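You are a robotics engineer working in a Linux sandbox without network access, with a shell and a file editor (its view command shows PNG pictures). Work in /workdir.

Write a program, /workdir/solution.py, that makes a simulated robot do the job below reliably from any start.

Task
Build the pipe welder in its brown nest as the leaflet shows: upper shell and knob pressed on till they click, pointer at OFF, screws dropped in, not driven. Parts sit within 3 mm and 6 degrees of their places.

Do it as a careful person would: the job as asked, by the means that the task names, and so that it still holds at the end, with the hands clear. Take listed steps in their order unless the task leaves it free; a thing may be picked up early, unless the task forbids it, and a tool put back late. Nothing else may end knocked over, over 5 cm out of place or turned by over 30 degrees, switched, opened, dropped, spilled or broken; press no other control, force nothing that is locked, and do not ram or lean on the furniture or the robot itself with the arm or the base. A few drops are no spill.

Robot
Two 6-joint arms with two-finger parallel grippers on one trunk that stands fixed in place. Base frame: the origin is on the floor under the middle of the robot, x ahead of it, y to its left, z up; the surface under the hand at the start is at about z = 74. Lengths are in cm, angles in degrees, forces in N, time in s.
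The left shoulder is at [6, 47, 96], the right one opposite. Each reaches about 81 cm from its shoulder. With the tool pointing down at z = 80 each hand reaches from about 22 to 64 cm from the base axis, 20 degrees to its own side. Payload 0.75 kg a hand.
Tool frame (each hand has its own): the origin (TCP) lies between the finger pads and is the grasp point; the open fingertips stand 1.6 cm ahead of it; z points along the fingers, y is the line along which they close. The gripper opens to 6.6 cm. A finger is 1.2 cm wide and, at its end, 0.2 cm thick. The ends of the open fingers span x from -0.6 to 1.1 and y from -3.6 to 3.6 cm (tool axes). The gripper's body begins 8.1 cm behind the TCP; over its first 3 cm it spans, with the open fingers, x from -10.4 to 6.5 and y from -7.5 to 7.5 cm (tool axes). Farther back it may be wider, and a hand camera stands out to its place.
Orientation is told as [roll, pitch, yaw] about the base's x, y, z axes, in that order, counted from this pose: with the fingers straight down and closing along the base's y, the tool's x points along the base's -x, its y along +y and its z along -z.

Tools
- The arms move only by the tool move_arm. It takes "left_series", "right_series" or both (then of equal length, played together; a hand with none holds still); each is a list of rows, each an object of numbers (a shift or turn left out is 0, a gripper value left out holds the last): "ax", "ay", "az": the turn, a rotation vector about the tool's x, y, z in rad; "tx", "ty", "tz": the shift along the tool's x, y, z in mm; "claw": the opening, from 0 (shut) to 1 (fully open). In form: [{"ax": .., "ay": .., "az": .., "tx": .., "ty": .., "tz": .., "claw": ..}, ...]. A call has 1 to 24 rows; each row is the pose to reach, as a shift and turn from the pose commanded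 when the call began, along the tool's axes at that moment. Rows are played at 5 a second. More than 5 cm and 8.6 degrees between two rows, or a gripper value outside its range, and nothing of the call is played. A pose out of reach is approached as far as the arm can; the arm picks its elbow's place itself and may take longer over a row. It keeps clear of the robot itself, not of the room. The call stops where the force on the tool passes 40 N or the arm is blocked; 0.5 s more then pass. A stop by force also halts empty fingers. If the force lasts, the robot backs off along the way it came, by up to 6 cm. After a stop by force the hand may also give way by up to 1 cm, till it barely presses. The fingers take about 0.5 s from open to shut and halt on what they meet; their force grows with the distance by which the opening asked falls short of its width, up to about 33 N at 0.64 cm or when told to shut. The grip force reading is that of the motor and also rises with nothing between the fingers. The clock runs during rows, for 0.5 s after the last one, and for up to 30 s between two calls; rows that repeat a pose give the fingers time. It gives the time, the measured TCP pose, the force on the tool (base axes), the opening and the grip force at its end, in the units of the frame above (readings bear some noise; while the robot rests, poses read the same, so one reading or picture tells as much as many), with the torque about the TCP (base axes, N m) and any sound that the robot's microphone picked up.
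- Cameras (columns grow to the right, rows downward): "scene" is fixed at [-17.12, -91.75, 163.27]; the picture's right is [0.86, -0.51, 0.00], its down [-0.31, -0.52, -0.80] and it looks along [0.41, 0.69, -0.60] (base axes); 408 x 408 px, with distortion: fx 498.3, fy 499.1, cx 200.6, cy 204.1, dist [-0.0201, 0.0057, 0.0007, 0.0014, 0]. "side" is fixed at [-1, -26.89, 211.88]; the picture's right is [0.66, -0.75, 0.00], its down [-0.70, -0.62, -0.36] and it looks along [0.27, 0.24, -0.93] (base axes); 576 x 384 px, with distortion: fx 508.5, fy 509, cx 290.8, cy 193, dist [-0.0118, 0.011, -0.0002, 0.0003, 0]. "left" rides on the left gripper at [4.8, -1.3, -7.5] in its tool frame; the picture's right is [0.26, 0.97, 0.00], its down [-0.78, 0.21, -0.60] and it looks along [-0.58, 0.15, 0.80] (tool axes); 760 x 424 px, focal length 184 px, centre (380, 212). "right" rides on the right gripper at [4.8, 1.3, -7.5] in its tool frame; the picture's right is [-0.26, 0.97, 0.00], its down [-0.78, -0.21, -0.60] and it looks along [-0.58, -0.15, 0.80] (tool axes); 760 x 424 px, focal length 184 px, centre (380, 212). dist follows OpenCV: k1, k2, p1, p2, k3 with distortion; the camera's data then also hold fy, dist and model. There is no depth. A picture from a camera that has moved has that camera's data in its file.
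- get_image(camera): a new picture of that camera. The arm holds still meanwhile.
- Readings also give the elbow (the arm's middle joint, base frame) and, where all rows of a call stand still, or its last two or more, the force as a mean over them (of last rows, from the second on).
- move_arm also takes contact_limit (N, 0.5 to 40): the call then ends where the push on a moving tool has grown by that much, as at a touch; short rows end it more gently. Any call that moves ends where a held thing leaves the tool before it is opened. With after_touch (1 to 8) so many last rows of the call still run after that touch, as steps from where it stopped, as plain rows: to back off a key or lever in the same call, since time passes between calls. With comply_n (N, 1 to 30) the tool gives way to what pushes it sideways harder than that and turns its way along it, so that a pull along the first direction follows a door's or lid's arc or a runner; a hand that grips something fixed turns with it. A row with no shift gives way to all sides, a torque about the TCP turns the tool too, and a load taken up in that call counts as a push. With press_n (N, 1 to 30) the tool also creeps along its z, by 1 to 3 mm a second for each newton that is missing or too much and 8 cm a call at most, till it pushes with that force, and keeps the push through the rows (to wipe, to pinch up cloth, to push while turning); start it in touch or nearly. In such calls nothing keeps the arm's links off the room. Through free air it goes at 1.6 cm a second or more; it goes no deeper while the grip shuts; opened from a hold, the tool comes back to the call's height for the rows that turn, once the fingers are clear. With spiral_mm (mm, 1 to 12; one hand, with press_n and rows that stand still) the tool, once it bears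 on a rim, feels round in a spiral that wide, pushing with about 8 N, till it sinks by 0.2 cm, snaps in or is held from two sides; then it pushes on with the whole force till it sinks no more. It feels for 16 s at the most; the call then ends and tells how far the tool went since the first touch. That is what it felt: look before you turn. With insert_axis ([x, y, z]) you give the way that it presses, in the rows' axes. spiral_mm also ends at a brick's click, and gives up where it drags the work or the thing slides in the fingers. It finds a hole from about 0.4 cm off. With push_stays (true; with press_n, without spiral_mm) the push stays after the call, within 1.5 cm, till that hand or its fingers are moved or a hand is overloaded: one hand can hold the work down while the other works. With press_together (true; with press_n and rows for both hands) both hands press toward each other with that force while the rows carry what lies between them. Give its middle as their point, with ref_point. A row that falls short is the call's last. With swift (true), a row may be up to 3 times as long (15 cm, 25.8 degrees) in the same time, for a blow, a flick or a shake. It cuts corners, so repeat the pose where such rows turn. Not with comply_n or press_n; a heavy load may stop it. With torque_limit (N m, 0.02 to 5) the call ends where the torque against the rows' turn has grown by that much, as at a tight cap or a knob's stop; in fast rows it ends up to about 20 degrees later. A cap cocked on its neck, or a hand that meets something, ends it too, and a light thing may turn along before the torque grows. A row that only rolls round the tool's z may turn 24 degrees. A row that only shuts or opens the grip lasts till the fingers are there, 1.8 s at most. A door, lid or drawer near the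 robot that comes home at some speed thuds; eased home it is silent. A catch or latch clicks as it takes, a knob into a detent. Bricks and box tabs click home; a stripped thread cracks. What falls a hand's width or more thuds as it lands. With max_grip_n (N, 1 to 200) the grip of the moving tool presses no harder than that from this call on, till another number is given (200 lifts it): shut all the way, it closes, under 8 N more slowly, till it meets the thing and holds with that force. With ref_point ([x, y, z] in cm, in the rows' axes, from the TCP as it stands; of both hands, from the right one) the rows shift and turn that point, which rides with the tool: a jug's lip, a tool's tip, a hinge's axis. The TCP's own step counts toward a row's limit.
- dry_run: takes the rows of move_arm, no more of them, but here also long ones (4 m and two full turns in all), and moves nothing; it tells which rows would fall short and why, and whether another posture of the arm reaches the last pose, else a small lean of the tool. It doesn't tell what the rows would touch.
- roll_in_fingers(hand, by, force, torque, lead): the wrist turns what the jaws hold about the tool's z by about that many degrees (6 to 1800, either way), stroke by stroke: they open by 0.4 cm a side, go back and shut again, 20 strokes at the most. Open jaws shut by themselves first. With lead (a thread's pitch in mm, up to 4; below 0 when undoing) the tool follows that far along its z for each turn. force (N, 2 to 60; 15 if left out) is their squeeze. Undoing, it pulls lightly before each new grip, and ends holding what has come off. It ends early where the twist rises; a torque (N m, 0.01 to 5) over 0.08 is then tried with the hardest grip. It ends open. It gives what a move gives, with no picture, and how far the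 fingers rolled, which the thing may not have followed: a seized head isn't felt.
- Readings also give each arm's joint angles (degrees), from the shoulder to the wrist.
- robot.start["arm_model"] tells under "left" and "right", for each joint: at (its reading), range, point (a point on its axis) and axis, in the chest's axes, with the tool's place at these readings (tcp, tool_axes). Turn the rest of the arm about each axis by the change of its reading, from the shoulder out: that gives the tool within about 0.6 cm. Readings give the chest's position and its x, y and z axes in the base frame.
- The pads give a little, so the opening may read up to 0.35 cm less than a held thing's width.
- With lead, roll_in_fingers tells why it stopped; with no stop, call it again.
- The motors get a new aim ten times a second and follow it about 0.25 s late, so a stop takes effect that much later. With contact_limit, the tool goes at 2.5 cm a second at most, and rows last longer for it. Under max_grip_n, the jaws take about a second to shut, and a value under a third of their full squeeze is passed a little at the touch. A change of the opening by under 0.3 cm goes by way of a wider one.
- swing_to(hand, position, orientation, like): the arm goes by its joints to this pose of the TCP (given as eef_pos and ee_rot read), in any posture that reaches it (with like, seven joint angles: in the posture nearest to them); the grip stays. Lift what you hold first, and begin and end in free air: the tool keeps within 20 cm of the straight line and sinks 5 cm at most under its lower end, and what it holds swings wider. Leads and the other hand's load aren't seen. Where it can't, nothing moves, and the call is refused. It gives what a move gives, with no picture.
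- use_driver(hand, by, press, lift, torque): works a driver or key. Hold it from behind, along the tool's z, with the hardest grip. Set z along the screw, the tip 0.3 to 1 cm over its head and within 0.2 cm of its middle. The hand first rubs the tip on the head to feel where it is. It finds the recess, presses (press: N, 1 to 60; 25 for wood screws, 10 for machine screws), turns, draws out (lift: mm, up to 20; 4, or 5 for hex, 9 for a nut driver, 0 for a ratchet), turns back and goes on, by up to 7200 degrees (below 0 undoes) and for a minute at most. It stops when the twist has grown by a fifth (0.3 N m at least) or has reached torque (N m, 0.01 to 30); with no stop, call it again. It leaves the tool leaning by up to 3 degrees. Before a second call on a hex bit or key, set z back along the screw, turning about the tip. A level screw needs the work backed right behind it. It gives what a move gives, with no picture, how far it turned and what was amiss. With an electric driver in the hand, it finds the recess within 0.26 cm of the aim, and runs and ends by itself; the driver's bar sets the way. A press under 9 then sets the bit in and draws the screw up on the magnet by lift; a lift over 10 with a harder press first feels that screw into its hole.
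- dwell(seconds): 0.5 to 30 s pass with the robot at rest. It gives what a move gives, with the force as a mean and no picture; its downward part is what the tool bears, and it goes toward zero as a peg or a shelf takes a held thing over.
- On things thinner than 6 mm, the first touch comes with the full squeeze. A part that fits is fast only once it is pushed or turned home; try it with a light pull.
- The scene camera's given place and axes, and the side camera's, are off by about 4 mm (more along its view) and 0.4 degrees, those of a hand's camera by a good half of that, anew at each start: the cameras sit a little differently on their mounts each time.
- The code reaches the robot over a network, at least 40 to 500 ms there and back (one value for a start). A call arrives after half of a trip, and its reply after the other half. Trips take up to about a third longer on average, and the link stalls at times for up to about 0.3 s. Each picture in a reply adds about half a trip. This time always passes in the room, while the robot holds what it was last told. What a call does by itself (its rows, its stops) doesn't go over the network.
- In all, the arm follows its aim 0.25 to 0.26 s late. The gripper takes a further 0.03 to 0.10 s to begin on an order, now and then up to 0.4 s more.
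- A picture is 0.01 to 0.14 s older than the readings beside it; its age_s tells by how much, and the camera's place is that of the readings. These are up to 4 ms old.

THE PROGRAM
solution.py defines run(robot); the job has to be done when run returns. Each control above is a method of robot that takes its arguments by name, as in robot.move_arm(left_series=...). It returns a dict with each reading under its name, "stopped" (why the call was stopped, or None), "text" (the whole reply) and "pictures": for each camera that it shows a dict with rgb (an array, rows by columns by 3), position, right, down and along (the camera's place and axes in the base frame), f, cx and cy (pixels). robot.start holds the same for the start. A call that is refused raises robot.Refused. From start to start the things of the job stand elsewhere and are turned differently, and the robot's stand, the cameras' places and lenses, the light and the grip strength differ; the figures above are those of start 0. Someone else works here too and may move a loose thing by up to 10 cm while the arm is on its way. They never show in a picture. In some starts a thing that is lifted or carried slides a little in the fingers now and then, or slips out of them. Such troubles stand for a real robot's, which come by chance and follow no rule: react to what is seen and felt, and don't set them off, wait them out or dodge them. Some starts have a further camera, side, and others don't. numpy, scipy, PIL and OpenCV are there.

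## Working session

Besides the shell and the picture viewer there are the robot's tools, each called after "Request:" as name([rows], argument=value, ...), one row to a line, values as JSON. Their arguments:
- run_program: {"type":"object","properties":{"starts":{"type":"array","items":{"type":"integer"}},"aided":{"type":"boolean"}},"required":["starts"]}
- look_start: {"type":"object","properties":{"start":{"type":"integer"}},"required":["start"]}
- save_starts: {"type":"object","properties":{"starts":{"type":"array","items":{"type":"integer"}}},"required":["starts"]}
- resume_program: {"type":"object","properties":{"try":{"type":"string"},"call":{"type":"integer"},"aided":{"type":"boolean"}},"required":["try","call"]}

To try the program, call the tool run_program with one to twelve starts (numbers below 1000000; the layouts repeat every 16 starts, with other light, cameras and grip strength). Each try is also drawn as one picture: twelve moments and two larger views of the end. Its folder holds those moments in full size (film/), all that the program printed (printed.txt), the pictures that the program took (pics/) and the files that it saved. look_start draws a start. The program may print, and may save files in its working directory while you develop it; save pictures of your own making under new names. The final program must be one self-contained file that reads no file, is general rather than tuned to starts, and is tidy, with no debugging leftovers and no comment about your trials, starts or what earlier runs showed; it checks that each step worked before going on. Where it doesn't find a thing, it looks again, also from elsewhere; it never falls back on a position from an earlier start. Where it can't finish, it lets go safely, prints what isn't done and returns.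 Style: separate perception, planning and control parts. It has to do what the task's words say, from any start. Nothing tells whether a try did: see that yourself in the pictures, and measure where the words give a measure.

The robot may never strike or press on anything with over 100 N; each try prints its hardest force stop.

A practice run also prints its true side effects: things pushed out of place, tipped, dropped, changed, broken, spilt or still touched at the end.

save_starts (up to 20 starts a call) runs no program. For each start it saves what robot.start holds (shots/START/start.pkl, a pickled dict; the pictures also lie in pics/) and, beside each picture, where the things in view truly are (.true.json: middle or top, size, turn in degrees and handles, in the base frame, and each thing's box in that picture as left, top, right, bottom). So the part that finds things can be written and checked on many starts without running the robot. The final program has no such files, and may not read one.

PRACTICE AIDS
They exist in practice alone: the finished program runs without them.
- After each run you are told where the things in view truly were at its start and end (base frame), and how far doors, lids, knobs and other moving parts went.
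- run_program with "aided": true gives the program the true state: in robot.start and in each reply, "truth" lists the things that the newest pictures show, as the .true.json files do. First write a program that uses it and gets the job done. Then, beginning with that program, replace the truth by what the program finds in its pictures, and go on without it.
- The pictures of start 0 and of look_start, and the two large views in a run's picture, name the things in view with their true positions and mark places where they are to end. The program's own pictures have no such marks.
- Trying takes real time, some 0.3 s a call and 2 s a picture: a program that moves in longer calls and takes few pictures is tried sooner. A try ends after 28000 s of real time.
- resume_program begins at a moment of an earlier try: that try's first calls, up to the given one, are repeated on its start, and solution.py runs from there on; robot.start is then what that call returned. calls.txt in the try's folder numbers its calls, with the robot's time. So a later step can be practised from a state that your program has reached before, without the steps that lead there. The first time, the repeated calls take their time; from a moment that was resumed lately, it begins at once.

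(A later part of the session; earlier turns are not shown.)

```bash
cd /workdir; cat src/c_vision.py src/d_scene.py src/f_eye.py
```

```text
# ======================================================================================
# Perception: pictures, and fitting shapes to them
# ======================================================================================


class View:
    """A picture and the pose of its camera (x to the right, y down, z along the view)."""

    def __init__(self, picture, camera=None):
        self.rgb = picture["rgb"]
        self.focal = np.array([picture["f"], picture.get("fy", picture["f"])], float)
        self.centre = np.array([picture["cx"], picture["cy"]], float) - PIXEL_ORIGIN
        axes = nearest_rotation(np.array([picture["right"], picture["down"], picture["along"]]).T)
        self.camera = pose(picture["position"], axes) if camera is None else camera
        self.size = np.array(self.rgb.shape[1::-1])
        self.hidden = np.zeros(self.rgb.shape[:2], np.uint8)
        self.gain = np.ones(3)
        self._smooth = None

    @property
    def eye(self):
        return self.camera[:3, 3]

    def local(self, points):
        return (np.asarray(points, float) - self.eye) @ self.camera[:3, :3]

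    def project(self, points):
        local = self.local(points)
        return local[..., :2] / np.maximum(local[..., 2:], 0.3) * self.focal + self.centre

    def rays(self, pixels):
        """Directions through pixels, scaled to unit depth."""
        flat = (np.asarray(pixels, float) - self.centre) / self.focal
        return flat @ self.camera[:3, :2].T + self.camera[:3, 2]

    def cover(self, solid, margin):
        """Hides the pixels that a solid takes up, and a margin of pixels round them."""
        mask = np.zeros_like(self.hidden)
        for face in np.clip(self.project(solid.faces), -4000, 4000):
            cv2.fillConvexPoly(mask, np.rint(face * 8).astype(np.int32), 1, cv2.LINE_8, 3)
        self.hidden = self.hidden | cv2.dilate(mask, np.ones((2 * margin + 1, 2 * margin + 1), np.uint8))

    def on_level(self, pixels, z):
        rays = self.rays(pixels)
        return self.eye + rays * ((z - self.eye[2]) / np.minimum(rays[..., 2], -1e-3))[..., None]

    def usable(self, pixels, margin=2):
        """Which pixels lie in the picture and aren't covered by the fingers."""
        inside = ((pixels >= margin) & (pixels <= self.size - 1 - margin)).all(-1)
        whole = np.clip(np.rint(pixels), 0, self.size - 1).astype(int)
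        return inside & (self.hidden[whole[..., 1], whole[..., 0]] == 0)

    def colours(self, pixels):
        if self._smooth is None:
            self._smooth = cv2.GaussianBlur(self.rgb.astype(np.float32), (0, 0), 0.6)
        flat = pixels.reshape(-1, 2).astype(np.float32)
        padded = np.zeros((-(-max(len(flat), 1) // 256) * 256, 2), np.float32)
        padded[:len(flat)] = flat
        found = cv2.remap(self._smooth, padded.reshape(-1, 256, 2), None, cv2.INTER_LINEAR,
                          borderMode=cv2.BORDER_REPLICATE)
        return found.reshape(-1, 3)[:len(flat)].reshape(pixels.shape[:-1] + (3,)) / self.gain


PIXEL_ORIGIN = 0.5


def cast(solid, eye, rays):
    """For each ray from the eye, the first face of a solid that it meets (or -1) and how far along."""
    corners = solid.faces - eye
    levels = np.einsum("fk,fk->f", corners[:, 0], solid.normals)
    front = np.flatnonzero(levels < -1e-9)
    faces, depths = np.full(len(rays), -1), np.full(len(rays), np.inf)
    if not len(front) or not len(rays):
        return faces, depths
    corners = corners[front]
    walls = np.cross(np.roll(corners, -1, 1), corners).astype(np.float32)
    rays32 = rays.astype(np.float32)
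    inside = rays32 @ walls[:, 0].T >= 0
    for side in (1, 2, 3):
        inside &= rays32 @ walls[:, side].T >= 0
    ray, face = np.nonzero(inside)
    face = front[face]
    depth = levels[face] / np.minimum(np.einsum("nk,nk->n", rays[ray], solid.normals[face]), -1e-9)
    order = np.argsort(-depth)
    faces[ray[order]], depths[ray[order]] = face[order], depth[order]
    return faces, depths


def shaded(solid, faces):
    """The colours of faces as lit from above."""
    return solid.colours[faces] * (0.55 + 0.45 * solid.normals[faces, 2:])


def sample_lines(view, lines, spacing):
    """Evenly spaced points on the lines in a picture: each one's line, its share of that, and its normal."""
    local = view.local(lines)
    low, high = -view.centre / view.focal, (view.size - view.centre) / view.focal
    margins = np.concatenate([local[..., :2] - low * local[..., 2:], high * local[..., 2:] - local[..., :2],
                              local[..., 2:] - 1.0], 2)
    crossings = margins[:, 0] / (margins[:, 0] - margins[:, 1] + 1e-12)
    shares = np.c_[np.where(margins[:, 0] < 0, crossings, 0).max(1), np.where(margins[:, 1] < 0, crossings, 1).min(1)]
    seen = (shares[:, 1] > shares[:, 0]) & (margins.max(1) > 0).all(1)
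    ends = lines[:, :1] + (lines[:, 1:] - lines[:, :1]) * np.clip(shares, 0, 1)[..., None]
    pixels, depths = view.project(ends), view.local(ends)[..., 2]
    spans = np.linalg.norm(pixels[:, 1] - pixels[:, 0], axis=1) * seen / spacing
    marks = np.r_[0, np.cumsum(spans)]
    stops = np.arange(0.5, marks[-1])
    line = np.searchsorted(marks, stops) - 1
    edge = 0.1 / (1 + spans[line])
    along = np.clip((stops - marks[line]) / spans[line], edge, 1 - edge)
    along = along * depths[line, 0] / (along * depths[line, 0] + (1 - along) * depths[line, 1])
    normals = unit(pixels[line, 1] - pixels[line, 0])[:, ::-1] * [1, -1]
    return line, shares[line, 0] + along * (shares[line, 1] - shares[line, 0]), normals


class Outline:
    """Points on the edges of a solid that show in a view, with the contrast expected across each."""

    def __init__(self, view, solid, place, others=None, spacing=3.0):
        lines = apply(place, solid.lines)
        line, share, normals = sample_lines(view, lines, spacing)
        points = lines[line, 0] + (lines[line, 1] - lines[line, 0]) * share[:, None]
        pixels = view.project(points)
        keep = view.usable(pixels)
        line, share, normals, points, pixels = line[keep], share[keep], normals[keep], points[keep], pixels[keep]

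        world = solid.moved(place) if others is None else solid.moved(place) + others
        sides = pixels + np.array([-0.03, 0.03])[:, None, None] * normals
        faces, depths = (a.reshape(2, -1) for a in cast(world, view.eye, view.rays(sides.reshape(-1, 2))))
        depth = view.local(points)[:, 2]
        own = (faces >= 0) & (faces < len(solid.faces)) & (np.abs(depths - depth) < 0.06 + 0.002 * depth)
        depths = np.minimum(depths, 1e3)
        step = np.abs(depths[0] - depths[1]) > 0.12
        crease = np.einsum("nk,nk->n", *world.normals[faces]) < 0.8
        painted = np.abs(world.colours[faces[0]] - world.colours[faces[1]]).max(1) > 1
        keep = own.any(0) & (depths.min(0) > depth - 0.06 - 0.002 * depth) & (step | crease | painted)
        shades = shaded(world, faces) * np.where(step & ~painted & (depths > depths[::-1]), 0.8, 1.0)[..., None]

        self.line, self.share = line[keep], share[keep]
        self.points = apply(inverse(place), points[keep])
        self.normals = normals[keep]
        self.shades = shades[:, keep]
        self.open = faces[:, keep] < 0
        self.rim = ((faces < 0) | (faces >= len(solid.faces))).any(0)[keep]
        self.painted = painted[keep]

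    def __len__(self):
        return len(self.points)

    def slopes(self, view, place, offsets):
        """How strongly the picture changes as expected across each point, at offsets along its normal."""
        pixels = view.project(apply(place, self.points))
        along = self.normals[:, ::-1] * [1, -1]
        grid = pixels[:, None] + self.normals[:, None] * np.r_[offsets[0] - 0.5, offsets + 0.5][:, None]
        profile = sum(view.colours(grid + k * along[:, None]) for k in (-1, 0, 1)) / 3
        change = np.diff(profile, axis=1)
        contrast = self.shades[1] - self.shades[0]
        known = ~self.open.any(0) & (np.linalg.norm(contrast, axis=1) > 8)
        directed = np.einsum("nok,nk->no", change, unit(contrast))
        plain = np.linalg.norm(change, axis=2)
        slopes = np.where(known[:, None], np.maximum(directed, 0.3 * plain), plain)
        usable = view.usable(grid, 0)
        return pixels, slopes * (usable[:, 1:] & usable[:, :-1])

    def matches(self, view, place, reach):
        """Up to three edges in the picture near each point: their places along its normal, and strengths."""
        offsets = np.arange(-reach - 1.0, reach + 1.5)
        pixels, slopes = self.slopes(view, place, offsets)
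        before, middle, after = slopes[:, :-2], slopes[:, 1:-1], slopes[:, 2:]
        peaks = np.where((middle >= before) & (middle > after) & (before > 0) & (after > 0), middle, 0)
        finer = offsets[1:-1] + 0.5 * (after - before) / np.maximum(2 * middle - before - after, 1e-6)
        best = np.argsort(-peaks, axis=1)[:, :3]
        strengths = np.take_along_axis(peaks, best, 1)
        places = np.clip(np.take_along_axis(finer, best, 1), -reach - 1, reach + 1)
        return np.einsum("nk,nk->n", pixels, self.normals)[:, None] + places, strengths


def pick_matches(levels, places, strengths, tolerance):
    """For each point, the miss to its likeliest edge and the weight that this deserves."""
    misses = places - levels[:, None]
    worth = strengths ** 2 / (strengths ** 2 + WEAK_EDGE ** 2)
    worth = worth * np.sqrt(strengths / np.maximum(strengths.max(1, keepdims=True), 1e-6))
    weights = worth / (1 + (misses / tolerance) ** 2) ** 2
    best = weights.argmax(1)[:, None]
    return np.take_along_axis(misses, best, 1)[:, 0], np.take_along_axis(weights, best, 1)[:, 0]


WEAK_EDGE = 7.0
EDGE_NOISE = 2.5


def level_gradients(view, points, normals, pivot):
    """How the pixels of points move along their normals when their body is nudged about a pivot."""
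    local = view.local(points)
    scaled = normals * view.focal / local[:, 2:]
    by_shift = np.c_[scaled, -np.einsum("nk,nk->n", scaled, local[:, :2] / local[:, 2:])] @ view.camera[:3, :3].T
    return np.c_[by_shift, np.cross(points - pivot, by_shift)]


def belief(shift, turning, axes=None):
    """The information matrix of a pose known to within a shift and a turn (one value or three each)."""
    spreads = np.r_[np.broadcast_to(shift, 3), np.radians(np.broadcast_to(turning, 3))]
    frame = np.kron(np.eye(2), np.eye(3) if axes is None else axes[:3, :3])
    return frame @ np.diag(spreads ** -2.0) @ frame.T


def carried(information, lever):
    """The information about a nudge, restated for a pivot that lies a lever away from the old one."""
    carry = np.eye(6)
    carry[:3, 3:] = np.cross(np.eye(3), lever)
    return carry.T @ information @ carry


class Fit:
    """A solid's pose as fitted to a view. support is the share of its edges that the picture bears out."""

    def __init__(self, view, solid, start, prior, others=None, reaches=(5, 3, 2), spacing=3.0, expected=None):
        expected = start if expected is None else expected
        self.place, self.information, self.support, self.count = start, prior, 0.0, 0
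        for number, reach in enumerate(reaches):
            if number == 0 or reaches[number - 1] > 3:
                self.outline = outline = Outline(view, solid, self.place, others, spacing)
            if len(outline) < 6:
                return
            places, strengths = outline.matches(view, self.place, reach)
            for tolerance in np.geomspace(reach, max(0.8, reach / 3), 5):
                points = apply(self.place, outline.points)
                levels = np.einsum("nk,nk->n", view.project(points), outline.normals)
                misses, weights = pick_matches(levels, places, strengths, tolerance)
                gradients = level_gradients(view, points, outline.normals, self.place[:3, 3])
                weighted = gradients.T * weights / EDGE_NOISE ** 2
                self.information = weighted @ gradients + prior
                pull = weighted @ misses + prior @ difference(self.place, expected)
                self.place = nudged(self.place, np.linalg.solve(self.information, pull))
        self.misses, self.weights = misses, weights
        self.support, self.count = float(weights.mean()), len(outline)


def slide(view, solid, place, reach, others=None, spacing=4.0):
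    """Shifts a pose across the view, by up to reach pixels, to where its edges match the picture best."""
    outline = Outline(view, solid, place, others, spacing)
    if len(outline) < 6:
        return place, 0.0
    span = int(reach * 1.42) + 2
    _, slopes = outline.slopes(view, place, np.arange(-span, span + 0.5))
    worth = slopes ** 2 / (slopes ** 2 + (2 * WEAK_EDGE) ** 2)
    worth = cv2.blur(cv2.dilate(worth.astype(np.float32), np.ones((1, 3))), (3, 1))
    steps = np.arange(-reach, reach + 0.5, 1.5)
    shifts = np.stack(np.meshgrid(steps, steps), -1).reshape(-1, 2)
    columns = np.rint(outline.normals @ shifts.T).astype(int) + span
    scores = np.take_along_axis(worth, columns, 1).mean(0)
    middle = apply(place, outline.points).mean(0)
    pixel = view.project(middle)
    old, new = unit(view.rays(np.array([pixel, pixel + shifts[scores.argmax()]])))
    return shifted(place, (new - old) * length(middle - view.eye)), float(scores.max())


class Relief:
    """The height of everything on the bench, on a grid in the station's frame."""

    CELL = 0.1
    CORNER = np.array([-62.0, -32.0])
    SIZE = (1240, 760)

    def __init__(self, station, solids):
        self.to_station = inverse(station)
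        self.heights = np.zeros(self.SIZE[::-1], np.float32)
        faces = apply(self.to_station, np.concatenate([solid.faces for solid in solids]))
        tops = faces[..., 2].max(1)
        cells = np.rint((faces[..., :2] - self.CORNER) / self.CELL * 8).astype(np.int32)
        for face in np.argsort(tops):
            cv2.fillConvexPoly(self.heights, cells[face], float(tops[face]), cv2.LINE_8, 3)
        self._grown = {}

    def height(self, points, margin):
        """The greatest height within a margin round each point, and the points' own heights."""
        if margin not in self._grown:
            size = 2 * int(round(margin / self.CELL)) + 1
            disc = cv2.getStructuringElement(cv2.MORPH_ELLIPSE if margin < 1 else cv2.MORPH_RECT, (size, size))
            self._grown[margin] = cv2.dilate(self.heights, disc)
        local = apply(self.to_station, points)
        cells = np.clip(np.rint((local[:, :2] - self.CORNER) / self.CELL).astype(int), 0, np.array(self.SIZE) - 1)
        return self._grown[margin][cells[:, 1], cells[:, 0]], local[:, 2]

    def room(self, points, margin):
        """How far some points could sink before one of them met something."""
        below, own = self.height(points, margin)
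        return float((own - below).min())


class Scene:
    """Where the station and the parts are, as far as that is known."""

    def __init__(self, station):
        self.station = station
        self.leaflet = station @ flat_pose(-4, 19, 0)
        self.places = {name: station @ kind.home for name, kind in KINDS.items() if kind.home is not None}
        self.seated = []

    def shell(self):
        return self.places["lower shell"] if self.seated else self.station @ SHELL_IN_NEST

    def seat(self, name):
        return (self.station @ SHELL_IN_NEST if name == "lower shell" else self.shell()) @ KINDS[name].seat

    def middle(self, name):
        return apply(self.places[name], KINDS[name].middle)

    def solids(self, without=(), near=None, radius=12.0):
        return [KINDS[name].shape.moved(place) for name, place in self.places.items() if name not in without
                and (near is None or length(self.middle(name) - near) < radius + KINDS[name].radius)]

    def backdrop(self, without=(), near=None, radius=6.0):
        """What may stand before or behind a part."""
        return join([(BENCH_TOP + STATION).moved(self.station)] + self.solids(without, near, radius))

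    def relief(self, without=()):
        return Relief(self.station, [STATION.moved(self.station), LEAFLET_ROOM.moved(self.leaflet)]
                      + self.solids(without))


class HandCamera:
    """A hand's camera: it finds its own place on the hand from the fingers, and the hand's from landmarks."""

    RAIL_ROW = 362

    def __init__(self, picture, read_pose, calibration):
        self.calibration = calibration
        self.told_mount = inverse(read_pose) @ View(picture).camera
        self.mount = self.told_mount
        self.mount_belief = belief([0.2, 0.2, 0.45], 0.15, self.mount)
        self.mount_views = 0

    def learn_mount(self, picture, gap):
        """Corrects the camera's place on the hand by the outline of the fingers."""
        view = View(picture, pose(rotation=self.mount[:3, :3]))
        view.hidden[335:] = 1
        shape = fingers(gap).at(*-self.mount[:3, 3])
        depths, reaches = ((0,), (3, 2)) if self.mount_views else ((-0.6, -0.3, 0, 0.3, 0.6), (20, 12, 7, 4, 2))
        fit = max((Fit(view, shape, pose(depth * self.mount[:3, 2]), self.mount_belief, None, reaches, 6.0, pose())
                   for depth in depths), key=lambda found: found.support)
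        if fit.support > 0.3:
            self.mount = inverse(fit.place @ pose(-self.mount[:3, 3])) @ view.camera
            self.mount_belief = fit.information
            self.mount_views += 1
        return fit.support

    def view(self, picture, gap):
        """A view that stands where the calibration expects it, with the fingers masked."""
        joints = self.calibration.chain.solve(View(picture).camera @ inverse(self.told_mount))
        tool = self.calibration.tool(joints)
        view = View(picture, tool @ self.mount)
        view.joints, view.tool = joints, tool
        view.hidden[self.RAIL_ROW:] = 1
        view.cover(fingers(gap).moved(tool), 2)
        return view

    def locate(self, view, landmarks, place, ground):
        """Moves a view to where the landmarks show it to be, and lets the calibration learn from that."""
        doubt = self.calibration.doubt(view.joints)
        prior = carried(np.linalg.inv(doubt), place[:3, 3] - view.tool[:3, 3])
        blur = view.focal[0] * (np.sqrt(np.trace(doubt[3:, 3:])) + np.sqrt(np.trace(doubt[:3, :3])) / 18)
        starts, reaches, spacing = [place], (3, 2), 4.0
        if blur > 3:
            reaches, spacing = (8, 5, 3, 2), 5.0
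        if blur > 8:
            rolls = [view.tool @ turn("z", angle) @ inverse(view.tool) for angle in (-8, -4, 0, 4, 8)]
            starts, reaches = [slide(view, landmarks, roll @ place, 26, ground, 6.0)[0] for roll in rolls], (14,) + reaches
        fit = max((Fit(view, landmarks, start, prior, ground, reaches, spacing, place) for start in starts),
                  key=lambda found: found.support)
        if fit.support > 0.4 and fit.count > (250 if blur > 8 else 60):
            correction = place @ inverse(fit.place)
            view.tool, view.camera = correction @ view.tool, correction @ view.camera
            self.calibration.learn(view.joints, view.tool,
                                   carried(fit.information - prior, view.tool[:3, 3] - place[:3, 3]))
        return fit
```

```bash
cd /workdir; cat src/e_kinematics.py src/g_arm.py
```

```text
# ======================================================================================
# Control: the arms
# ======================================================================================

DOWN = np.diag([-1.0, 1.0, -1.0, 1.0])


def about_y(angle):
    c, s = np.cos(angle), np.sin(angle)
    return np.array([[c, 0, s], [0, 1, 0], [-s, 0, c]])


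def about_z(angle):
    c, s = np.cos(angle), np.sin(angle)
    return np.array([[c, -s, 0], [s, c, 0], [0, 0, 1]])


class Chain:
    """An arm's kinematics. Joints, in degrees: waist, shoulder, elbow, forearm roll, wrist, spin."""

    MARGINS = np.array([5, 1.5, 5, 10, 4, 8])

    def __init__(self, model, chest):
        points = np.array(model["point"]) + np.round(chest)
        self.shoulder = points[1]
        upper = points[3] - points[1]
        self.upper, self.fore = length(upper), length(points[5] - points[3])
        self.hand = length(np.array(model["tcp"]) + np.round(chest) - points[5])
        self.crook = np.arctan2(length(upper[:2]), upper[2]) - np.radians(model["at"][1])
        self.limits = np.array(model["range"])[[0, 1, 3, 4, 5, 6]]

    def frames(self, joints):
        """The tool's pose, and a point on and the direction of each joint's axis."""
        q = np.radians(joints)
        waist = about_z(q[0])
        elbow = self.shoulder + self.upper * (waist @ about_y(q[1] + self.crook))[:, 2]
        fore = waist @ about_y(q[1] + q[2])
        wrist = elbow + self.fore * fore[:, 2]
        rolled = fore @ about_z(q[3])
        tool = rolled @ about_y(q[4]) @ about_z(q[5])
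        points = np.array([self.shoulder, self.shoulder, elbow, wrist, wrist, wrist])
        axes = np.array([UP, waist[:, 1], waist[:, 1], fore[:, 2], rolled[:, 1], tool[:, 2]])
        return pose(wrist + self.hand * tool[:, 2], tool), points, axes

    def forward(self, joints):
        return self.frames(joints)[0]

    def jacobian(self, joints):
        """The tool's shift (cm) and turn (rad) for one degree of each joint."""
        tool, points, axes = self.frames(joints)
        return np.radians(np.vstack([np.cross(axes, tool[:3, 3] - points).T, axes.T]))

    def stretch(self, tool):
        """How much nearer than its full reach the wrist stays to the shoulder."""
        return self.upper + self.fore - length(tool[:3, 3] - self.hand * tool[:3, 2] - self.shoulder)

    def solve(self, tool):
        """The joints that give a pose; for a pose out of reach, those of the stretched arm."""
        wrist = tool[:3, 3] - self.hand * tool[:3, 2] - self.shoulder
        cosine = (wrist @ wrist - self.upper ** 2 - self.fore ** 2) / (2 * self.upper * self.fore)
        bend = np.arccos(np.clip(cosine, -1, 1))
        waist = np.arctan2(wrist[1], wrist[0])
        upper = np.arctan2(length(wrist[:2]), wrist[2]) - np.arctan2(
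            self.fore * np.sin(bend), self.upper + self.fore * np.cos(bend))
        rest = (about_z(waist) @ about_y(upper + bend)).T @ tool[:3, :3]
        return np.degrees([waist, upper - self.crook, bend + self.crook, np.arctan2(rest[1, 2], rest[0, 2]),
                           np.arccos(np.clip(rest[2, 2], -1, 1)), np.arctan2(rest[2, 1], -rest[2, 0])])

    def reaches(self, tool, spare=0.8):
        """Whether a pose lies well inside the arm's range."""
        joints = self.solve(tool)
        inside = (joints > self.limits[:, 0] + self.MARGINS).all() and (joints < self.limits[:, 1] - self.MARGINS).all()
        return bool(inside and self.stretch(tool) > spare and joints[4] > 15 and abs(joints[3]) < 100)

    def bearing(self, point):
        return float(np.degrees(np.arctan2(point[1] - self.shoulder[1], point[0] - self.shoulder[0])))


class Calibration:
    """Where a hand truly is for a reading of its motors, as learned from its pictures.

    The unknowns are six joint offsets, a shift and two tilts of the shoulder, and a shift of the fingers.
    """

    SPREAD = np.array([1.5, 0.4, 0.5, 2.5, 2.0, 3.5, 1.0, 1.0, 0.3, 0.1, 0.1, 0.06, 0.06, 0.08])
    SCATTER = np.linalg.inv(belief(0.03, 0.04))

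    def __init__(self, chain):
        self.chain = chain
        self.state, self.covariance = np.zeros(len(self.SPREAD)), np.diag(self.SPREAD ** 2)
        self.sightings = []

    def base(self):
        tilt = spin(np.radians(np.r_[self.state[9:11], 0]))
        return pose(self.chain.shoulder + self.state[6:9], tilt) @ pose(-self.chain.shoulder)

    def tool(self, joints):
        return self.base() @ self.chain.forward(joints + self.state[:6]) @ pose(self.state[11:])

    def joints(self, tool):
        return self.chain.solve(inverse(self.base()) @ tool @ pose(-self.state[11:])) - self.state[:6]

    def effects(self, joints):
        """The tool's pose, and how each unknown nudges it."""
        tool = self.tool(joints)
        tilts = np.radians(np.c_[np.cross(np.eye(3)[:2], tool[:3, 3] - self.chain.shoulder), np.eye(3)[:2]]).T
        return tool, np.hstack([self.chain.jacobian(joints + self.state[:6]), np.eye(6)[:, :3], tilts,
                                np.eye(6)[:, :3] @ tool[:3, :3]])

    def doubt(self, joints):
        """The covariance of the tool's pose."""
        effects = self.effects(joints)[1]
        return effects @ self.covariance @ effects.T + self.SCATTER

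    def learn(self, joints, tool, information):
        """Takes in a pose that a picture showed, and solves anew; sightings that disagree count less."""
        weight = np.linalg.inv(np.linalg.inv(information + 1e-6 * np.eye(6)) + self.SCATTER)
        self.sightings = self.sightings[:20] + self.sightings[20:][-19:] + [(joints, tool, weight)]
        for attempt in range(3 if len(self.sightings) < 6 else 1):
            total = np.diag(self.SPREAD ** -2.0)
            pull = -total @ self.state
            for joints, seen, weight in self.sightings:
                expected, effects = self.effects(joints)
                miss = difference(expected, seen)
                trust = 1 if len(self.sightings) < 6 and attempt == 0 else 1 / (1 + miss @ weight @ miss / 40)
                total = total + trust * effects.T @ weight @ effects
                pull = pull + trust * effects.T @ weight @ miss
            self.covariance = np.linalg.inv(total)
            self.state = self.state + self.covariance @ pull


FULL_GAP = 6.6
TIP = np.array([TIP_X, 0.0, TIP_Z])


class Arm:
    """Moves a hand to true poses, allowing for the sag and the friction of its joints."""

    def __init__(self, robot, side):
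        self.robot, self.side = robot, side
        self.chain = Chain(robot.start["arm_model"][side], robot.start["chest position"])
        self.calibration = Calibration(self.chain)
        self._take(robot.start)
        self.camera = HandCamera(robot.start["pictures"][side], self.read_pose, self.calibration)
        self.heading = np.zeros(6)
        self.trim = np.zeros(3)
        self.aim, self.aim_lost = self._command(self.joints, self.heading), True

    def _take(self, reply):
        angles = Rotation.from_euler("xyz", reply[self.side + "_ee_rot"], degrees=True)
        self.read_pose = pose(reply[self.side + "_eef_pos"], angles.as_matrix()) @ DOWN
        self.joints = self.chain.solve(self.read_pose)
        self.gap = reply[self.side + "_finger_gap"]
        self.force = np.array(reply[self.side + "_contact_force"])
        self.reply = reply

    @property
    def tool(self):
        return self.calibration.tool(self.joints)

    def _slack(self, joints):
        """How far each joint sags from its command, and how far friction holds it to either side of that."""
        tool, points, _ = self.chain.frames(joints)
        outward = about_z(np.radians(joints[0]))[:, 0]
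        elbow, wrist, hand = (np.array([points[2], points[3], tool[:3, 3]]) - points[0]) @ outward / 50
        sag = np.array([0, 0.38 * elbow + 0.66 * wrist + 0.33 * hand, 1.0 * (wrist - elbow) + 0.2 * (hand - elbow),
                        0, 0.6 * (hand - wrist) - 0.12, 0])
        return sag, np.array([0.17, 0.3, 0.25, 0.15, 0.28, 0.2]) + 0.45 * np.abs(sag)

    def _command(self, joints, heading):
        """The pose to command so that joints moving with a heading (-1 to 1 each) come to these angles."""
        sag, friction = self._slack(joints)
        return shifted(self.chain.forward(joints - sag + heading * friction), self.trim)

    def _send(self, aims, gap=None, **options):
        """Plays commanded poses. Tells whether the call ran to its end."""
        steps, last = [], self.aim
        for aim in aims:
            count = int(max(length(aim[:3, 3] - last[:3, 3]) / 4.8, angle_between(last, aim) / 8.3)) + 1
            steps += [blend(last, aim, (k + 1) / count) for k in range(count)]
            last = aim
        for first in range(0, len(steps), 24):
            rows = []
            for aim in steps[first:first + 24]:
                step = inverse(self.aim) @ aim
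                rows.append(dict(zip(("tx", "ty", "tz", "ax", "ay", "az"),
                                     np.r_[10 * step[:3, 3], spin_vector(step)].tolist())))
                if gap is not None:
                    rows[-1]["claw"] = float(np.clip(gap / FULL_GAP, 0, 1))
            self._take(self.robot.move_arm(**{self.side + "_series": rows}, **options))
            self.aim = aim
            if self.reply["stopped"]:
                self.forget_aim()
                return False
        return True

    def forget_aim(self):
        """After a stop, the robot takes the measured pose as its command."""
        self.heading, self.trim = np.zeros(6), np.zeros(3)
        self.aim = self.read_pose

    def _follow(self, path, gap=None, **options):
        """Leads the joints through a list of angles."""
        aims, last = [], self.joints
        for joints in path:
            self.heading = np.clip(self.heading + (joints - last) / 0.15, -1, 1)
            aims.append(self._command(joints, self.heading))
            last = joints
        return self._send(aims, gap, **options)

    def _line(self, start, end, step):
        """The joints along a straight line of the tool; it slows down toward its end."""
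        count = int(max(length(end[:3, 3] - start[:3, 3]) / step, angle_between(start, end) / 6)) + 1
        shares = np.r_[np.arange(1, count), count - 0.35, count] / count
        return [self.calibration.joints(blend(start, end, share)) for share in shares]

    def glide(self, *tools, step=2.0, gap=None, **options):
        """Moves in straight lines through tool poses, by about step cm in a row."""
        path, last = [], self.tool
        for tool in tools:
            path += self._line(last, tool, step)
            last = tool
        return self._follow(path, gap, **options)

    def _swing(self, start, end):
        """The joints along the way that turns them all evenly."""
        samples = [self.chain.forward(start + (end - start) * share) for share in np.linspace(0, 1, 9)]
        count = int(sum(max(length(b[:3, 3] - a[:3, 3]) / 4.0, angle_between(a, b) / 7.5)
                        for a, b in zip(samples, samples[1:]))) + 1
        return [start + (end - start) * share for share in np.r_[0.4, np.arange(1, count), count - 0.35, count] / count]

    def travel(self, tool, gap=None, cruise=0.0):
        """Moves through free air to a tool pose, crossing over with the fingertips no lower than a height."""
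        if self.aim_lost:
            self.find_aim()
        self.trim = np.zeros(3)
        start = self.tool
        rise, over = (shifted(end, max(0.0, cruise - apply(end, TIP)[2]) * UP) for end in (start, tool))
        path = self._line(start, rise, 2.5)[:-2] + [self.calibration.joints(rise)]
        path += self._swing(path[-1], self.calibration.joints(over))
        if over[2, 3] > tool[2, 3] + 0.01:
            path += self._line(over, tool, 2.5)
        arrived = self._follow(path, gap)
        if arrived:
            sag, friction = self._slack(self.joints)
            lag = np.clip(self.joints - self.chain.solve(self.aim), sag - friction - 0.3, sag + friction + 0.3)
            self.aim = self.chain.forward(self.joints - lag)
        return arrived

    def find_aim(self):
        """Gives the arm a known command again. The hand has to be in free air."""
        aim = self._command(self.joints, np.zeros(6))
        angles = Rotation.from_matrix((aim @ DOWN)[:3, :3]).as_euler("xyz", degrees=True)
        self._take(self.robot.swing_to(hand=self.side, position=aim[:3, 3].tolist(), orientation=angles.tolist(),
                                       like=self.reply[self.side + "_joint angles"]))
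        self.aim, self.aim_lost = aim, False

    def feel(self, direction, force, rows=3, **options):
        """Lets the robot press along a direction by itself."""
        before, axis = self.read_pose, self.aim[:3, :3].T @ direction
        self._take(self.robot.move_arm(**{self.side + "_series": [{}] * rows}, press_n=force,
                                       insert_axis=axis.tolist(), **options))
        self.aim = shifted(self.aim, self.read_pose[:3, 3] - before[:3, 3])
        self.aim_lost = True

    def push(self, *shifts, gap=None, **options):
        """Shifts the command as it stands by each of some vectors in turn, one in a row."""
        return self._send([shifted(self.aim, shift) for shift in shifts], gap, **options)

    def sweep(self, *shifts):
        """Takes the fingertips to each of some offsets in turn: sideways by the wrist alone, up or down by the arm."""
        wrist = apply(self.aim, [0, 0, -self.chain.hand])
        lever = apply(self.aim, TIP) - wrist
        return self._send([pose(wrist + shift * UP, spin(np.cross(UP, shift) / lever[2])) @ pose(-wrist) @ self.aim
                           for shift in shifts])

    def rise(self, height, gap=None):
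        """Lifts the hand straight up, gently at first."""
        start = self.tool
        lifts = [lift for lift in (0.15, 0.35, 0.6, 1.0, 1.6, 2.4, 3.5, 5.0, 7.0) if lift < height] + [height]
        return self._follow([self.calibration.joints(shifted(start, lift * UP)) for lift in lifts], gap)

    def sink(self, depth, step=0.12):
        """Lowers the command of a hand that last moved down."""
        count = int(abs(depth) / step) + 1
        return self.push(*[-UP * depth * (k + 1) / count for k in range(count)])

    def axes_at(self, tool):
        """Outward from the shoulder, sideways and up, as rows."""
        return about_z(np.radians(self.chain.bearing(tool[:3, 3]))).T

    def home_in(self, tool, point=TIP, across=0.08, along=0.12, tries=4, gap=None):
        """Brings a point of the tool to its place in a pose, always arriving from the same side.

        Returns what is left of the way.
        """
        outward, sideways, _ = self.axes_at(tool)
        side = sideways * (-1 if self.side == "right" else 1)
        for attempt in range(tries):
            run_up = shifted(tool, 0.9 * UP - 0.35 * outward + 0.35 * side)
            path = self._line(self.tool, run_up, 1.5)[:-1]
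            path[-1] = self.calibration.joints(run_up)
            path += [self.calibration.joints(shifted(tool, lift * UP + short * (side - outward)))
                     for lift, short in ((0.8, 0.1), (0.65, 0), (0.35, 0), (0.12, 0), (0, 0))]
            self._follow(path, gap)
            miss = apply(tool, point) - apply(self.tool, point)
            if length(miss[:2]) < across and abs(miss[2]) < along:
                break
            self.trim = self.trim + np.clip(miss, -1, 1) * (1.0 if attempt == 0 else 0.75)
        return miss

    def set_gap(self, gap, **options):
        return self._send([self.aim], gap, **options)

    def look(self):
        """A view from the hand's camera."""
        picture = self.robot.get_image(camera=self.side)["pictures"][self.side]
        return picture, self.camera.view(picture, self.gap)
```

```bash
cd /workdir; cat src/h_plan.py src/i_work.py
```

```text
# ======================================================================================
# Planning: grasps, and ways to bring a part to its seat
# ======================================================================================


def finger_points(gap, thick=True):
    """Points on the fingers, in the tool's frame."""
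    rises = np.r_[np.arange(0, 2.5, 0.2), np.arange(2.5, 7.1, 0.75)]
    points = []
    for rise in rises:
        inner, outer = gap / 2 + 0.102 * rise, gap / 2 + 0.2 + 0.43 * min(rise, 5.6)
        xs = np.linspace(-0.13 - 0.365 * rise, 0.84 + (0.2 if rise < 5 else 0.3) * rise, 5 + int(rise))
        points += [(x, sign * y, TIP_Z - rise) for x in xs for y in (inner, outer) for sign in (-1, 1)]
    return np.array(points)


BODY_POINTS = np.array([(x, y, z) for z in (-8.1, -11.1, -15.0) for x, half in (
    (-10.4, 3.0), (-8.0, 3.0), (-5.5, 3.0), (-3.0, 7.5), (0.0, 7.5), (3.0, 7.5), (4.8, 3.5), (6.5, 3.5))
                        for y in np.linspace(-half, half, 7)])
BODY_GUARD = np.array([(9.1, 0, -9), (-6, 0, -9)] + [(x, side * y, -9) for side in (-1, 1)
                                                     for x, y in ((0, 10.7), (7, 7.5), (-4.5, 7.5))])
STAND_EDGE = 15.2
LEANS = (0, 8, -8, 16, -16, 24, -24, 32, -32, 40, -38, 46, 52)


class Grasp:
    """A way to hold a part: hand is the tool's pose in the part's frame."""

    def __init__(self, rank, point, yaw, width, lean):
        self.rank, self.width, self.lean = rank, width, lean
        self.hand = pose(point) @ turn("z", yaw - 90) @ DOWN @ turn("y", -lean) @ pose(-TIP)


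def grasps_of(kind, upright=True):
    leans = LEANS if upright else sorted(set(LEANS) | {90 * side + lean for side in (-1, 1) for lean in LEANS}, key=abs)
    return [Grasp(rank, point, yaw + flip, width, lean)
            for rank, (point, yaw, width) in enumerate(kind.grips) for flip in (0, 180) for lean in leans]


def tool_lean(tool):
    return 180 - lean_of(tool)


class Judge:
    """Rates poses of a hand among the things on the bench. Lower is better; None means impossible."""

    def __init__(self, relief):
        self.relief = relief
        self._fingers = {}

    def fingers_room(self, tool, gap, margin):
        gap = round(gap, 1)
        if gap not in self._fingers:
            self._fingers[gap] = finger_points(gap)
        return self.relief.room(apply(tool, self._fingers[gap]), margin)

    def reach(self, arm, tool, lift):
        chain = arm.chain
        if chain.stretch(tool) < -1:
            return None
        for height in (lift, 0):
            joints = arm.calibration.joints(shifted(tool, height * UP))
            read = chain.forward(joints)
            if not chain.reaches(read, 0.7) or apply(read, BODY_GUARD)[:, 0].min() < STAND_EDGE:
                return None
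        return (2 * max(0.0, 2.5 - chain.stretch(read)) + 1.5 * max(0.0, joints[1] - 65)
                + 0.2 * max(0.0, abs(joints[5]) - 140) + 0.5 * max(0.0, 30 - joints[4]))

    def hand(self, arm, tool, gap, lift, sink=0.0):
        """sink: how much higher than planned the hand may let go."""
        if tool_lean(tool) > 56 or abs(tool[2, 1]) > 0.45:
            return None
        cost = self.reach(arm, tool, lift)
        if cost is None or self.relief.room(apply(tool, BODY_POINTS), 0.6) < 0.3:
            return None
        for margin, penalty in ((0.4, 0), (0.2, 4), (0.1, 10), (0.0, 25)):
            if self.fingers_room(tool, gap, margin) + sink > 0.02:
                return cost + penalty + 40 * abs(tool[2, 1])
        return None

    def best(self, arm, grasp, places, gap, lift, lean_cost, sink=0.0):
        """The cost and the best of some poses of a part that look alike."""
        rated = []
        for place in places:
            tool = place @ grasp.hand
            cost = self.hand(arm, tool, gap, lift, sink)
            if cost is not None:
                spun = abs(arm.chain.solve(tool)[5])
                rated.append((cost + lean_cost * tool_lean(tool) + 0.01 * spun, place))
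        return min(rated, key=lambda item: item[0]) if rated else (None, None)


class Move:
    """One pick and place: the arm, the grasp, and the part's pose before and after."""

    def __init__(self, cost, arm, grasp, start, goal, to_seat):
        self.cost, self.arm, self.grasp, self.start, self.goal, self.to_seat = cost, arm, grasp, start, goal, to_seat


OPENING, LETTING_GO = 0.9, 0.36


class Planner:
    """Finds the next move for a part: straight to its seat, or to a free spot from which that is easier."""

    def __init__(self, scene, arms, name):
        self.scene, self.arms, self.name, self.kind = scene, arms, name, KINDS[name]
        self.judge = Judge(scene.relief(without=[name]))
        self.place = scene.places[name]
        self.grasps = grasps_of(self.kind, lean_of(self.place) < 45)
        seats = [scene.seat(name) @ twist for twist in self.kind.alike()]
        self.endings = {}
        for arm, grasp in itertools.product(arms, self.grasps):
            cost, goal = self.judge.best(arm, grasp, seats, grasp.width + LETTING_GO, self.kind.entry + 1.5, 0.35,
                                         min(0.3, self.kind.entry / 2))
            if cost is not None:
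                self.endings[arm, grasp] = cost + 3 * grasp.rank, goal

    def pick(self, arm, grasp, place):
        return self.judge.best(arm, grasp, [place @ twist for twist in self.kind.alike()],
                               min(grasp.width + OPENING, FULL_GAP), 3.0, 0.2)

    def direct(self, place):
        best = None
        for (arm, grasp), (ending, goal) in sorted(self.endings.items(), key=lambda item: item[1][0]):
            if best is not None and ending >= best.cost:
                break
            cost, start = self.pick(arm, grasp, place)
            if cost is not None and (best is None or cost + ending < best.cost):
                best = Move(cost + ending, arm, grasp, start, goal, True)
        return best

    def free_spots(self):
        """Upright poses on the bare bench, with room round them; those nearest to the part come first."""
        kind, big = self.kind, self.kind.radius > 4
        faces = kind.shape.faces
        body = np.concatenate([faces.reshape(-1, 3), faces.mean(1)] + [
            faces[:, k] + (faces[:, k - 1] - faces[:, k]) * share for k in range(4) for share in (0.25, 0.5, 0.75)])
        body = np.unique(np.round(body[:, :2] * 2) / 2, axis=0)
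        body = np.c_[body, np.zeros(len(body))]
        core = kind.middle * [1, 1, 0] + 0.6 * (body - kind.middle * [1, 1, 0])
        spots = []
        for x, y in itertools.product(np.arange(-36, 39, 2.0), np.arange(-15, 12, 2.0)):
            level = float(self.judge.relief.height(apply(self.scene.station, [[x, y, 0]]), 0.0)[0][0])
            for yaw in range(0, 360, 30) if level < 1.1 else ():
                spot = flat_pose(x, y, level, yaw)
                points = apply(spot, body)
                spot = self.scene.station @ spot
                if points[:, 1].min() > BENCH_EDGE + 1 and points[:, 0].max() < 40 and \
                        self.judge.relief.room(apply(spot, body), 0.8 if big else 1.8) > -0.1 and \
                        self.judge.relief.height(apply(spot, core if big else 2 * body), 0.0)[0].min() > level - 0.1:
                    spots.append(spot)
        return sorted(spots, key=lambda spot: length(spot[:3, 3] - self.place[:3, 3]))

    def detour(self, to_beat):
        picks = []
        for arm, grasp in itertools.product(self.arms, self.grasps):
            cost, start = self.pick(arm, grasp, self.place)
            if cost is not None:
                picks.append((cost + 3 * grasp.rank, arm, grasp, start))
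        picks = sorted(picks, key=lambda item: item[0])[:14]
        if not picks or not self.endings:
            return None
        best, floor = None, DETOUR + picks[0][0] + min(cost for cost, _ in self.endings.values())
        if floor >= to_beat:
            return None
        for spot in self.free_spots():
            way = 0.05 * length(spot[:3, 3] - self.place[:3, 3])
            if floor + way + 2 >= to_beat:
                break
            moves = []
            for picking, arm, grasp, start in picks:
                cost, _ = self.judge.best(arm, grasp, [spot], min(grasp.width + OPENING, FULL_GAP), 3.0, 0.2)
                if cost is not None:
                    moves.append(Move(DETOUR + way + picking + cost, arm, grasp, start, spot, False))
            move = min(moves, key=lambda found: found.cost, default=None)
            onward = self.direct(spot) if move is not None and move.cost < to_beat else None
            if onward is not None and move.cost + onward.cost < to_beat:
                best, to_beat = move, move.cost + onward.cost
                best.cost = to_beat
        return best

    def next_move(self):
        direct = self.direct(self.place)
        return self.detour(np.inf if direct is None else direct.cost) or direct


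DETOUR = 20.0
BENCH_EDGE = -19.0
# ======================================================================================
# The job
# ======================================================================================

CRUISE = BENCH_Z + 8.0
PARKED = {"left": flat_pose(28, 45, 100, -5) @ DOWN, "right": flat_pose(28, -45, 100, 5) @ DOWN}


class Load:
    """A part in a hand. held is its pose in the tool's frame."""

    def __init__(self, name, move, held):
        self.name, self.kind, self.move, self.arm = name, KINDS[name], move, move.arm
        self.held, self.support = held, 0.0
        self.goal, self.twist = move.goal, pose()

    def place(self):
        return self.arm.tool @ self.held

    def miss(self):
        return self.goal[:3, 3] - self.place()[:3, 3]

    def height(self):
        return -self.miss()[2]

    def entered(self):
        return self.height() < self.kind.entry - 0.22

    def state(self):
        return "(%.1f %.1f %.1f F%.0f)" % (*(10 * about_z(np.pi / 2) @ (-self.miss() - self.kind.entry * UP)), self.arm.force[2])


class Worker:
    """Looks at the parts, picks them up and sets them in."""

    def __init__(self, robot):
        self.robot = robot
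        self.arms = [Arm(robot, side) for side in ("left", "right")]
        self.scene = None
        self.active = None

    def use(self, arm):
        """Parks the other arm."""
        for other in self.arms:
            if other is not arm and self.active is not arm and length((other.tool - PARKED[other.side])[:3, 3]) > 4:
                other.travel(PARKED[other.side], cruise=CRUISE + 3)
        self.active = arm

    def look(self, arm, load=None):
        """A view from a hand's camera, placed by the station."""
        picture, view = arm.look()
        if load is None and arm.camera.mount_views < 4 and arm.gap > 1:
            arm.camera.learn_mount(picture, arm.gap)
            view = arm.camera.view(picture, arm.gap)
        bare = view.hidden
        if load is not None:
            view.cover(load.kind.shape.moved(view.tool @ load.held), 5)
        scene = self.scene
        others = join([BENCH_TOP.moved(scene.station)] + scene.solids([load.name] if load else []))
        fit = arm.camera.locate(view, STATION, scene.station, others)
        view.bare = bare
        note("look", arm.side, "%.2f" % fit.support, fit.count, difference(arm.calibration.tool(view.joints), view.tool))
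        return view

    def aim_camera(self, arm, point, distance, spun=0.0):
        """A tool pose from which the camera has a point in plain view."""
        bearing = arm.chain.bearing(point)
        for lean in range(0, 60, 3):
            tool = turn("z", bearing) @ turn("y", -lean) @ turn("z", spun) @ DOWN
            tool = shifted(tool, point - apply(tool, [4.8 - 0.14 * distance, 0, -7.5 + distance]))
            if arm.chain.reaches(tool, 2):
                break
        return tool

    def find_resting(self, name, view, doubt):
        """Refines the pose of a part that stands somewhere."""
        kind, place = KINDS[name], self.scene.places[name]
        others = self.scene.backdrop([name], self.scene.middle(name))
        prior = belief([doubt, doubt, 0.04], [0.7, 0.7, 10 * doubt + 0.5])
        reach = int(np.clip(doubt * 25, 3, 12))
        fit = Fit(view, kind.shape, place, prior, others, (reach, max(3, reach // 2), 3, 2), 2.0 if kind.radius < 4 else 3.0)
        note("rest", name, "%.2f" % fit.support, fit.count, difference(place, fit.place), view=view, fit=fit)
        return fit

    def find_held(self, load, view, doubt=1.0):
        """Refines the pose in the tool's frame of the part that the hand holds, which may have slid or turned."""
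        shape, spacing = load.kind.shape, 2.0 if load.kind.radius < 4 else 3.0
        hidden, view.hidden = view.hidden, view.bare

        def fit_from(held, doubt, reaches):
            start = view.tool @ held
            prior = belief(np.array([0.12, 0.03, 0.12]) * doubt, np.array([1.5, 3, 1.5]) * doubt, view.tool)
            return Fit(view, shape, start, carried(prior, start[:3, 3] - apply(view.tool, TIP)), None, reaches, spacing)

        fit = fit_from(load.held, doubt, (6, 4, 3, 2))
        if fit.support < 0.88 * load.support:
            turned = [pose(TIP) @ turn("y", angle) @ pose(-TIP) @ load.held for angle in (0, -7, 7, -16, 16, -28, 28)]
            other = max((fit_from(held, 2.0, (9, 6, 4, 3, 2)) for held in turned), key=lambda found: found.support)
            fit = other if other.support > 1.05 * fit.support else fit
        view.hidden = hidden
        found = inverse(view.tool) @ fit.place
        note("held", load.name, "%.2f" % fit.support, fit.count, difference(load.held, found), view=view, fit=fit)
        load.held, load.support = found, fit.support

    def find_shell(self, view):
        scene = self.scene
        others = scene.backdrop(["lower shell"], scene.middle("lower shell"))
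        fit = Fit(view, SHAPES["lower shell"], scene.shell(), belief([0.08, 0.08, 0.04], [0.15, 0.15, 0.5]), others, (4, 3, 2))
        note("shell", "%.2f" % fit.support, fit.count, difference(scene.station @ SHELL_IN_NEST, fit.place), view=view, fit=fit)
        if fit.support > 0.3:
            scene.places["lower shell"] = fit.place

    def pick(self, name, move):
        """Takes a part up. Returns the load, or None."""
        arm, grasp, scene, kind = move.arm, move.grasp, self.scene, KINDS[name]
        self.use(arm)
        scene.places[name] = move.start
        gap = min(grasp.width + OPENING, FULL_GAP)
        tool = move.start @ grasp.hand
        rise = kind.high[2] - apply(grasp.hand, TIP)[2] + 0.8
        arm.travel(shifted(tool, rise * UP), max(gap, 2.5), CRUISE)
        view = self.look(arm)
        fit = self.find_resting(name, view, 0.3 if kind.home is None else 0.06)
        scene.places[name] = place = fit.place
        tool = arm.tool @ inverse(view.tool) @ place @ grasp.hand
        miss = arm.home_in(tool, across=0.12, along=0.12, tries=3, gap=gap)
        held = inverse(arm.tool) @ tool @ inverse(grasp.hand)
        arm.set_gap(0)
        note("grip", name, miss, arm.gap, arm.reply[arm.side + "_grip_force"])
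        held = shifted(inverse(grasp.hand), (apply(held, apply(grasp.hand, TIP)) - TIP) * [1, 0, 1])
        arm.rise(3.5)
        if arm.gap < grasp.width - 0.45:
            return None
        load = Load(name, move, held)
        self.find_held(load, self.look(arm, load))
        return load

    def carry(self, load, height):
        """Brings a load over its goal."""
        tool = load.goal @ inverse(load.held)
        load.arm.travel(shifted(tool, height * UP), None, CRUISE + apply(tool, TIP)[2] - load.goal[2, 3])
        self.sight(load)

    def sight(self, load):
        """Measures the load and its goal in one picture."""
        arm, scene = load.arm, self.scene
        view = self.look(arm, load)
        self.find_held(load, view, 0.5)
        goal = load.move.goal
        if load.move.to_seat and scene.seated:
            self.find_shell(view)
            goal = scene.seat(load.name) @ load.twist
        load.goal = arm.tool @ inverse(view.tool) @ goal

    def set_down(self, load):
        arm = load.arm
        self.carry(load, 1.5)
        arm.glide(shifted(load.goal @ inverse(load.held), 0.5 * UP), step=0.6)
        arm.sink(load.height() + 0.1)
        place = load.place()
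        self.let_go(load, OPENING)
        self.scene.places[load.name] = flat_pose(place[0, 3], place[1, 3], load.move.goal[2, 3], yaw_of(place))

    def let_go(self, load, opening):
        grasp = load.move.grasp
        load.arm.set_gap(min(grasp.width + opening, FULL_GAP))
        load.arm.rise(load.kind.high[2] - apply(grasp.hand, TIP)[2] + 1.0)

    def try_entry(self, load, way):
        """Lands a load on its seat's rim and feels for the way in. Tells whether it went in."""
        arm, kind = load.arm, load.kind
        across = unit((load.goal @ inverse(load.held))[:3, 1] * [1, 1, 0])
        along = np.cross(UP, across) * way
        landing = load.goal
        if kind.slant:
            landing = nudged(landing, np.r_[0.1 * along + 0.05 * UP, np.radians(kind.slant) * np.cross(along, UP)])
        arm.home_in(shifted(landing, (kind.entry + 0.2) * UP) @ inverse(load.held), load.held[:3, 3], 0.08, 0.15, 3)
        trace = [load.state()]
        arm.sink(load.height() - kind.entry + (0.08 if kind.slant else 0.18))
        trace += ["land", load.state()]
        if not kind.slant and not load.entered() and arm.force[2] < 4:
            arm.sink(0.15)
            trace += [load.state()]
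        if not kind.slant and not load.entered():
            toward = unit(load.miss() * [1, 1, 0])
            arm.sweep(*[toward * reach for reach in (0.2, 0.35, 0.35, 0, 0)])
            trace += ["sweep", load.state()]
        if not load.entered():
            miss = load.miss() * [1, 1, 0]
            middle, end = miss @ across, miss @ along - 0.24
            arm.sweep(*[across * (middle + side) + along * reach for side, reach in zip(
                [0.3, 0.3, -0.3, -0.3] * 3, np.linspace(end + 0.42, end, 12))], miss - 0.1 * along, miss - 0.1 * UP)
            trace += ["raster", load.state()]
        if not load.entered() and arm.force[2] < 4.5:
            arm.sink(0.15)
            trace += [load.state()]
        note("TRY", load.name, "IN" if load.entered() else "no", *trace)
        return load.entered()

    def insert(self, load):
        """Brings a load into its seat. Tells whether it got there."""
        arm, kind = load.arm, load.kind
        load.twist = inverse(self.scene.seat(load.name)) @ load.goal
        self.carry(load, kind.entry + 1.2)
        for attempt in range(14):
            if self.try_entry(load, (-1) ** attempt):
                self.find_held(load, self.look(arm, load))
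                note("in", load.state(), lean_of(load.place()))
                if load.entered() and lean_of(load.place()) < kind.slant + 3:
                    arm.sink(max(0.0, load.height() - kind.drop + 0.05), 0.2)
                    note("down", load.state())
                    if load.height() > kind.drop + 0.1 and arm.force[2] < 6:
                        arm.sink(load.height() - kind.drop + 0.05, 0.2)
                        note("down", load.state())
                    if load.height() < kind.drop + 0.25:
                        return True
            arm.rise(kind.entry + 0.7 - load.height())
            self.sight(load)
        return False

    def press(self, arm, tool, force):
        """Presses with the shut fingertips, from a pose a little above the touch. Returns what was heard."""
        arm.travel(shifted(tool, 1.0 * UP), 0, CRUISE)
        arm.home_in(tool, across=0.2, along=0.3, tries=1)
        for step in range(12):
            arm.sink(0.25)
            note("press", apply(arm.tool, TIP) - apply(tool, TIP), arm.force, said(arm))
            if arm.force[2] > force:
                break
        arm.rise(2.0)
```

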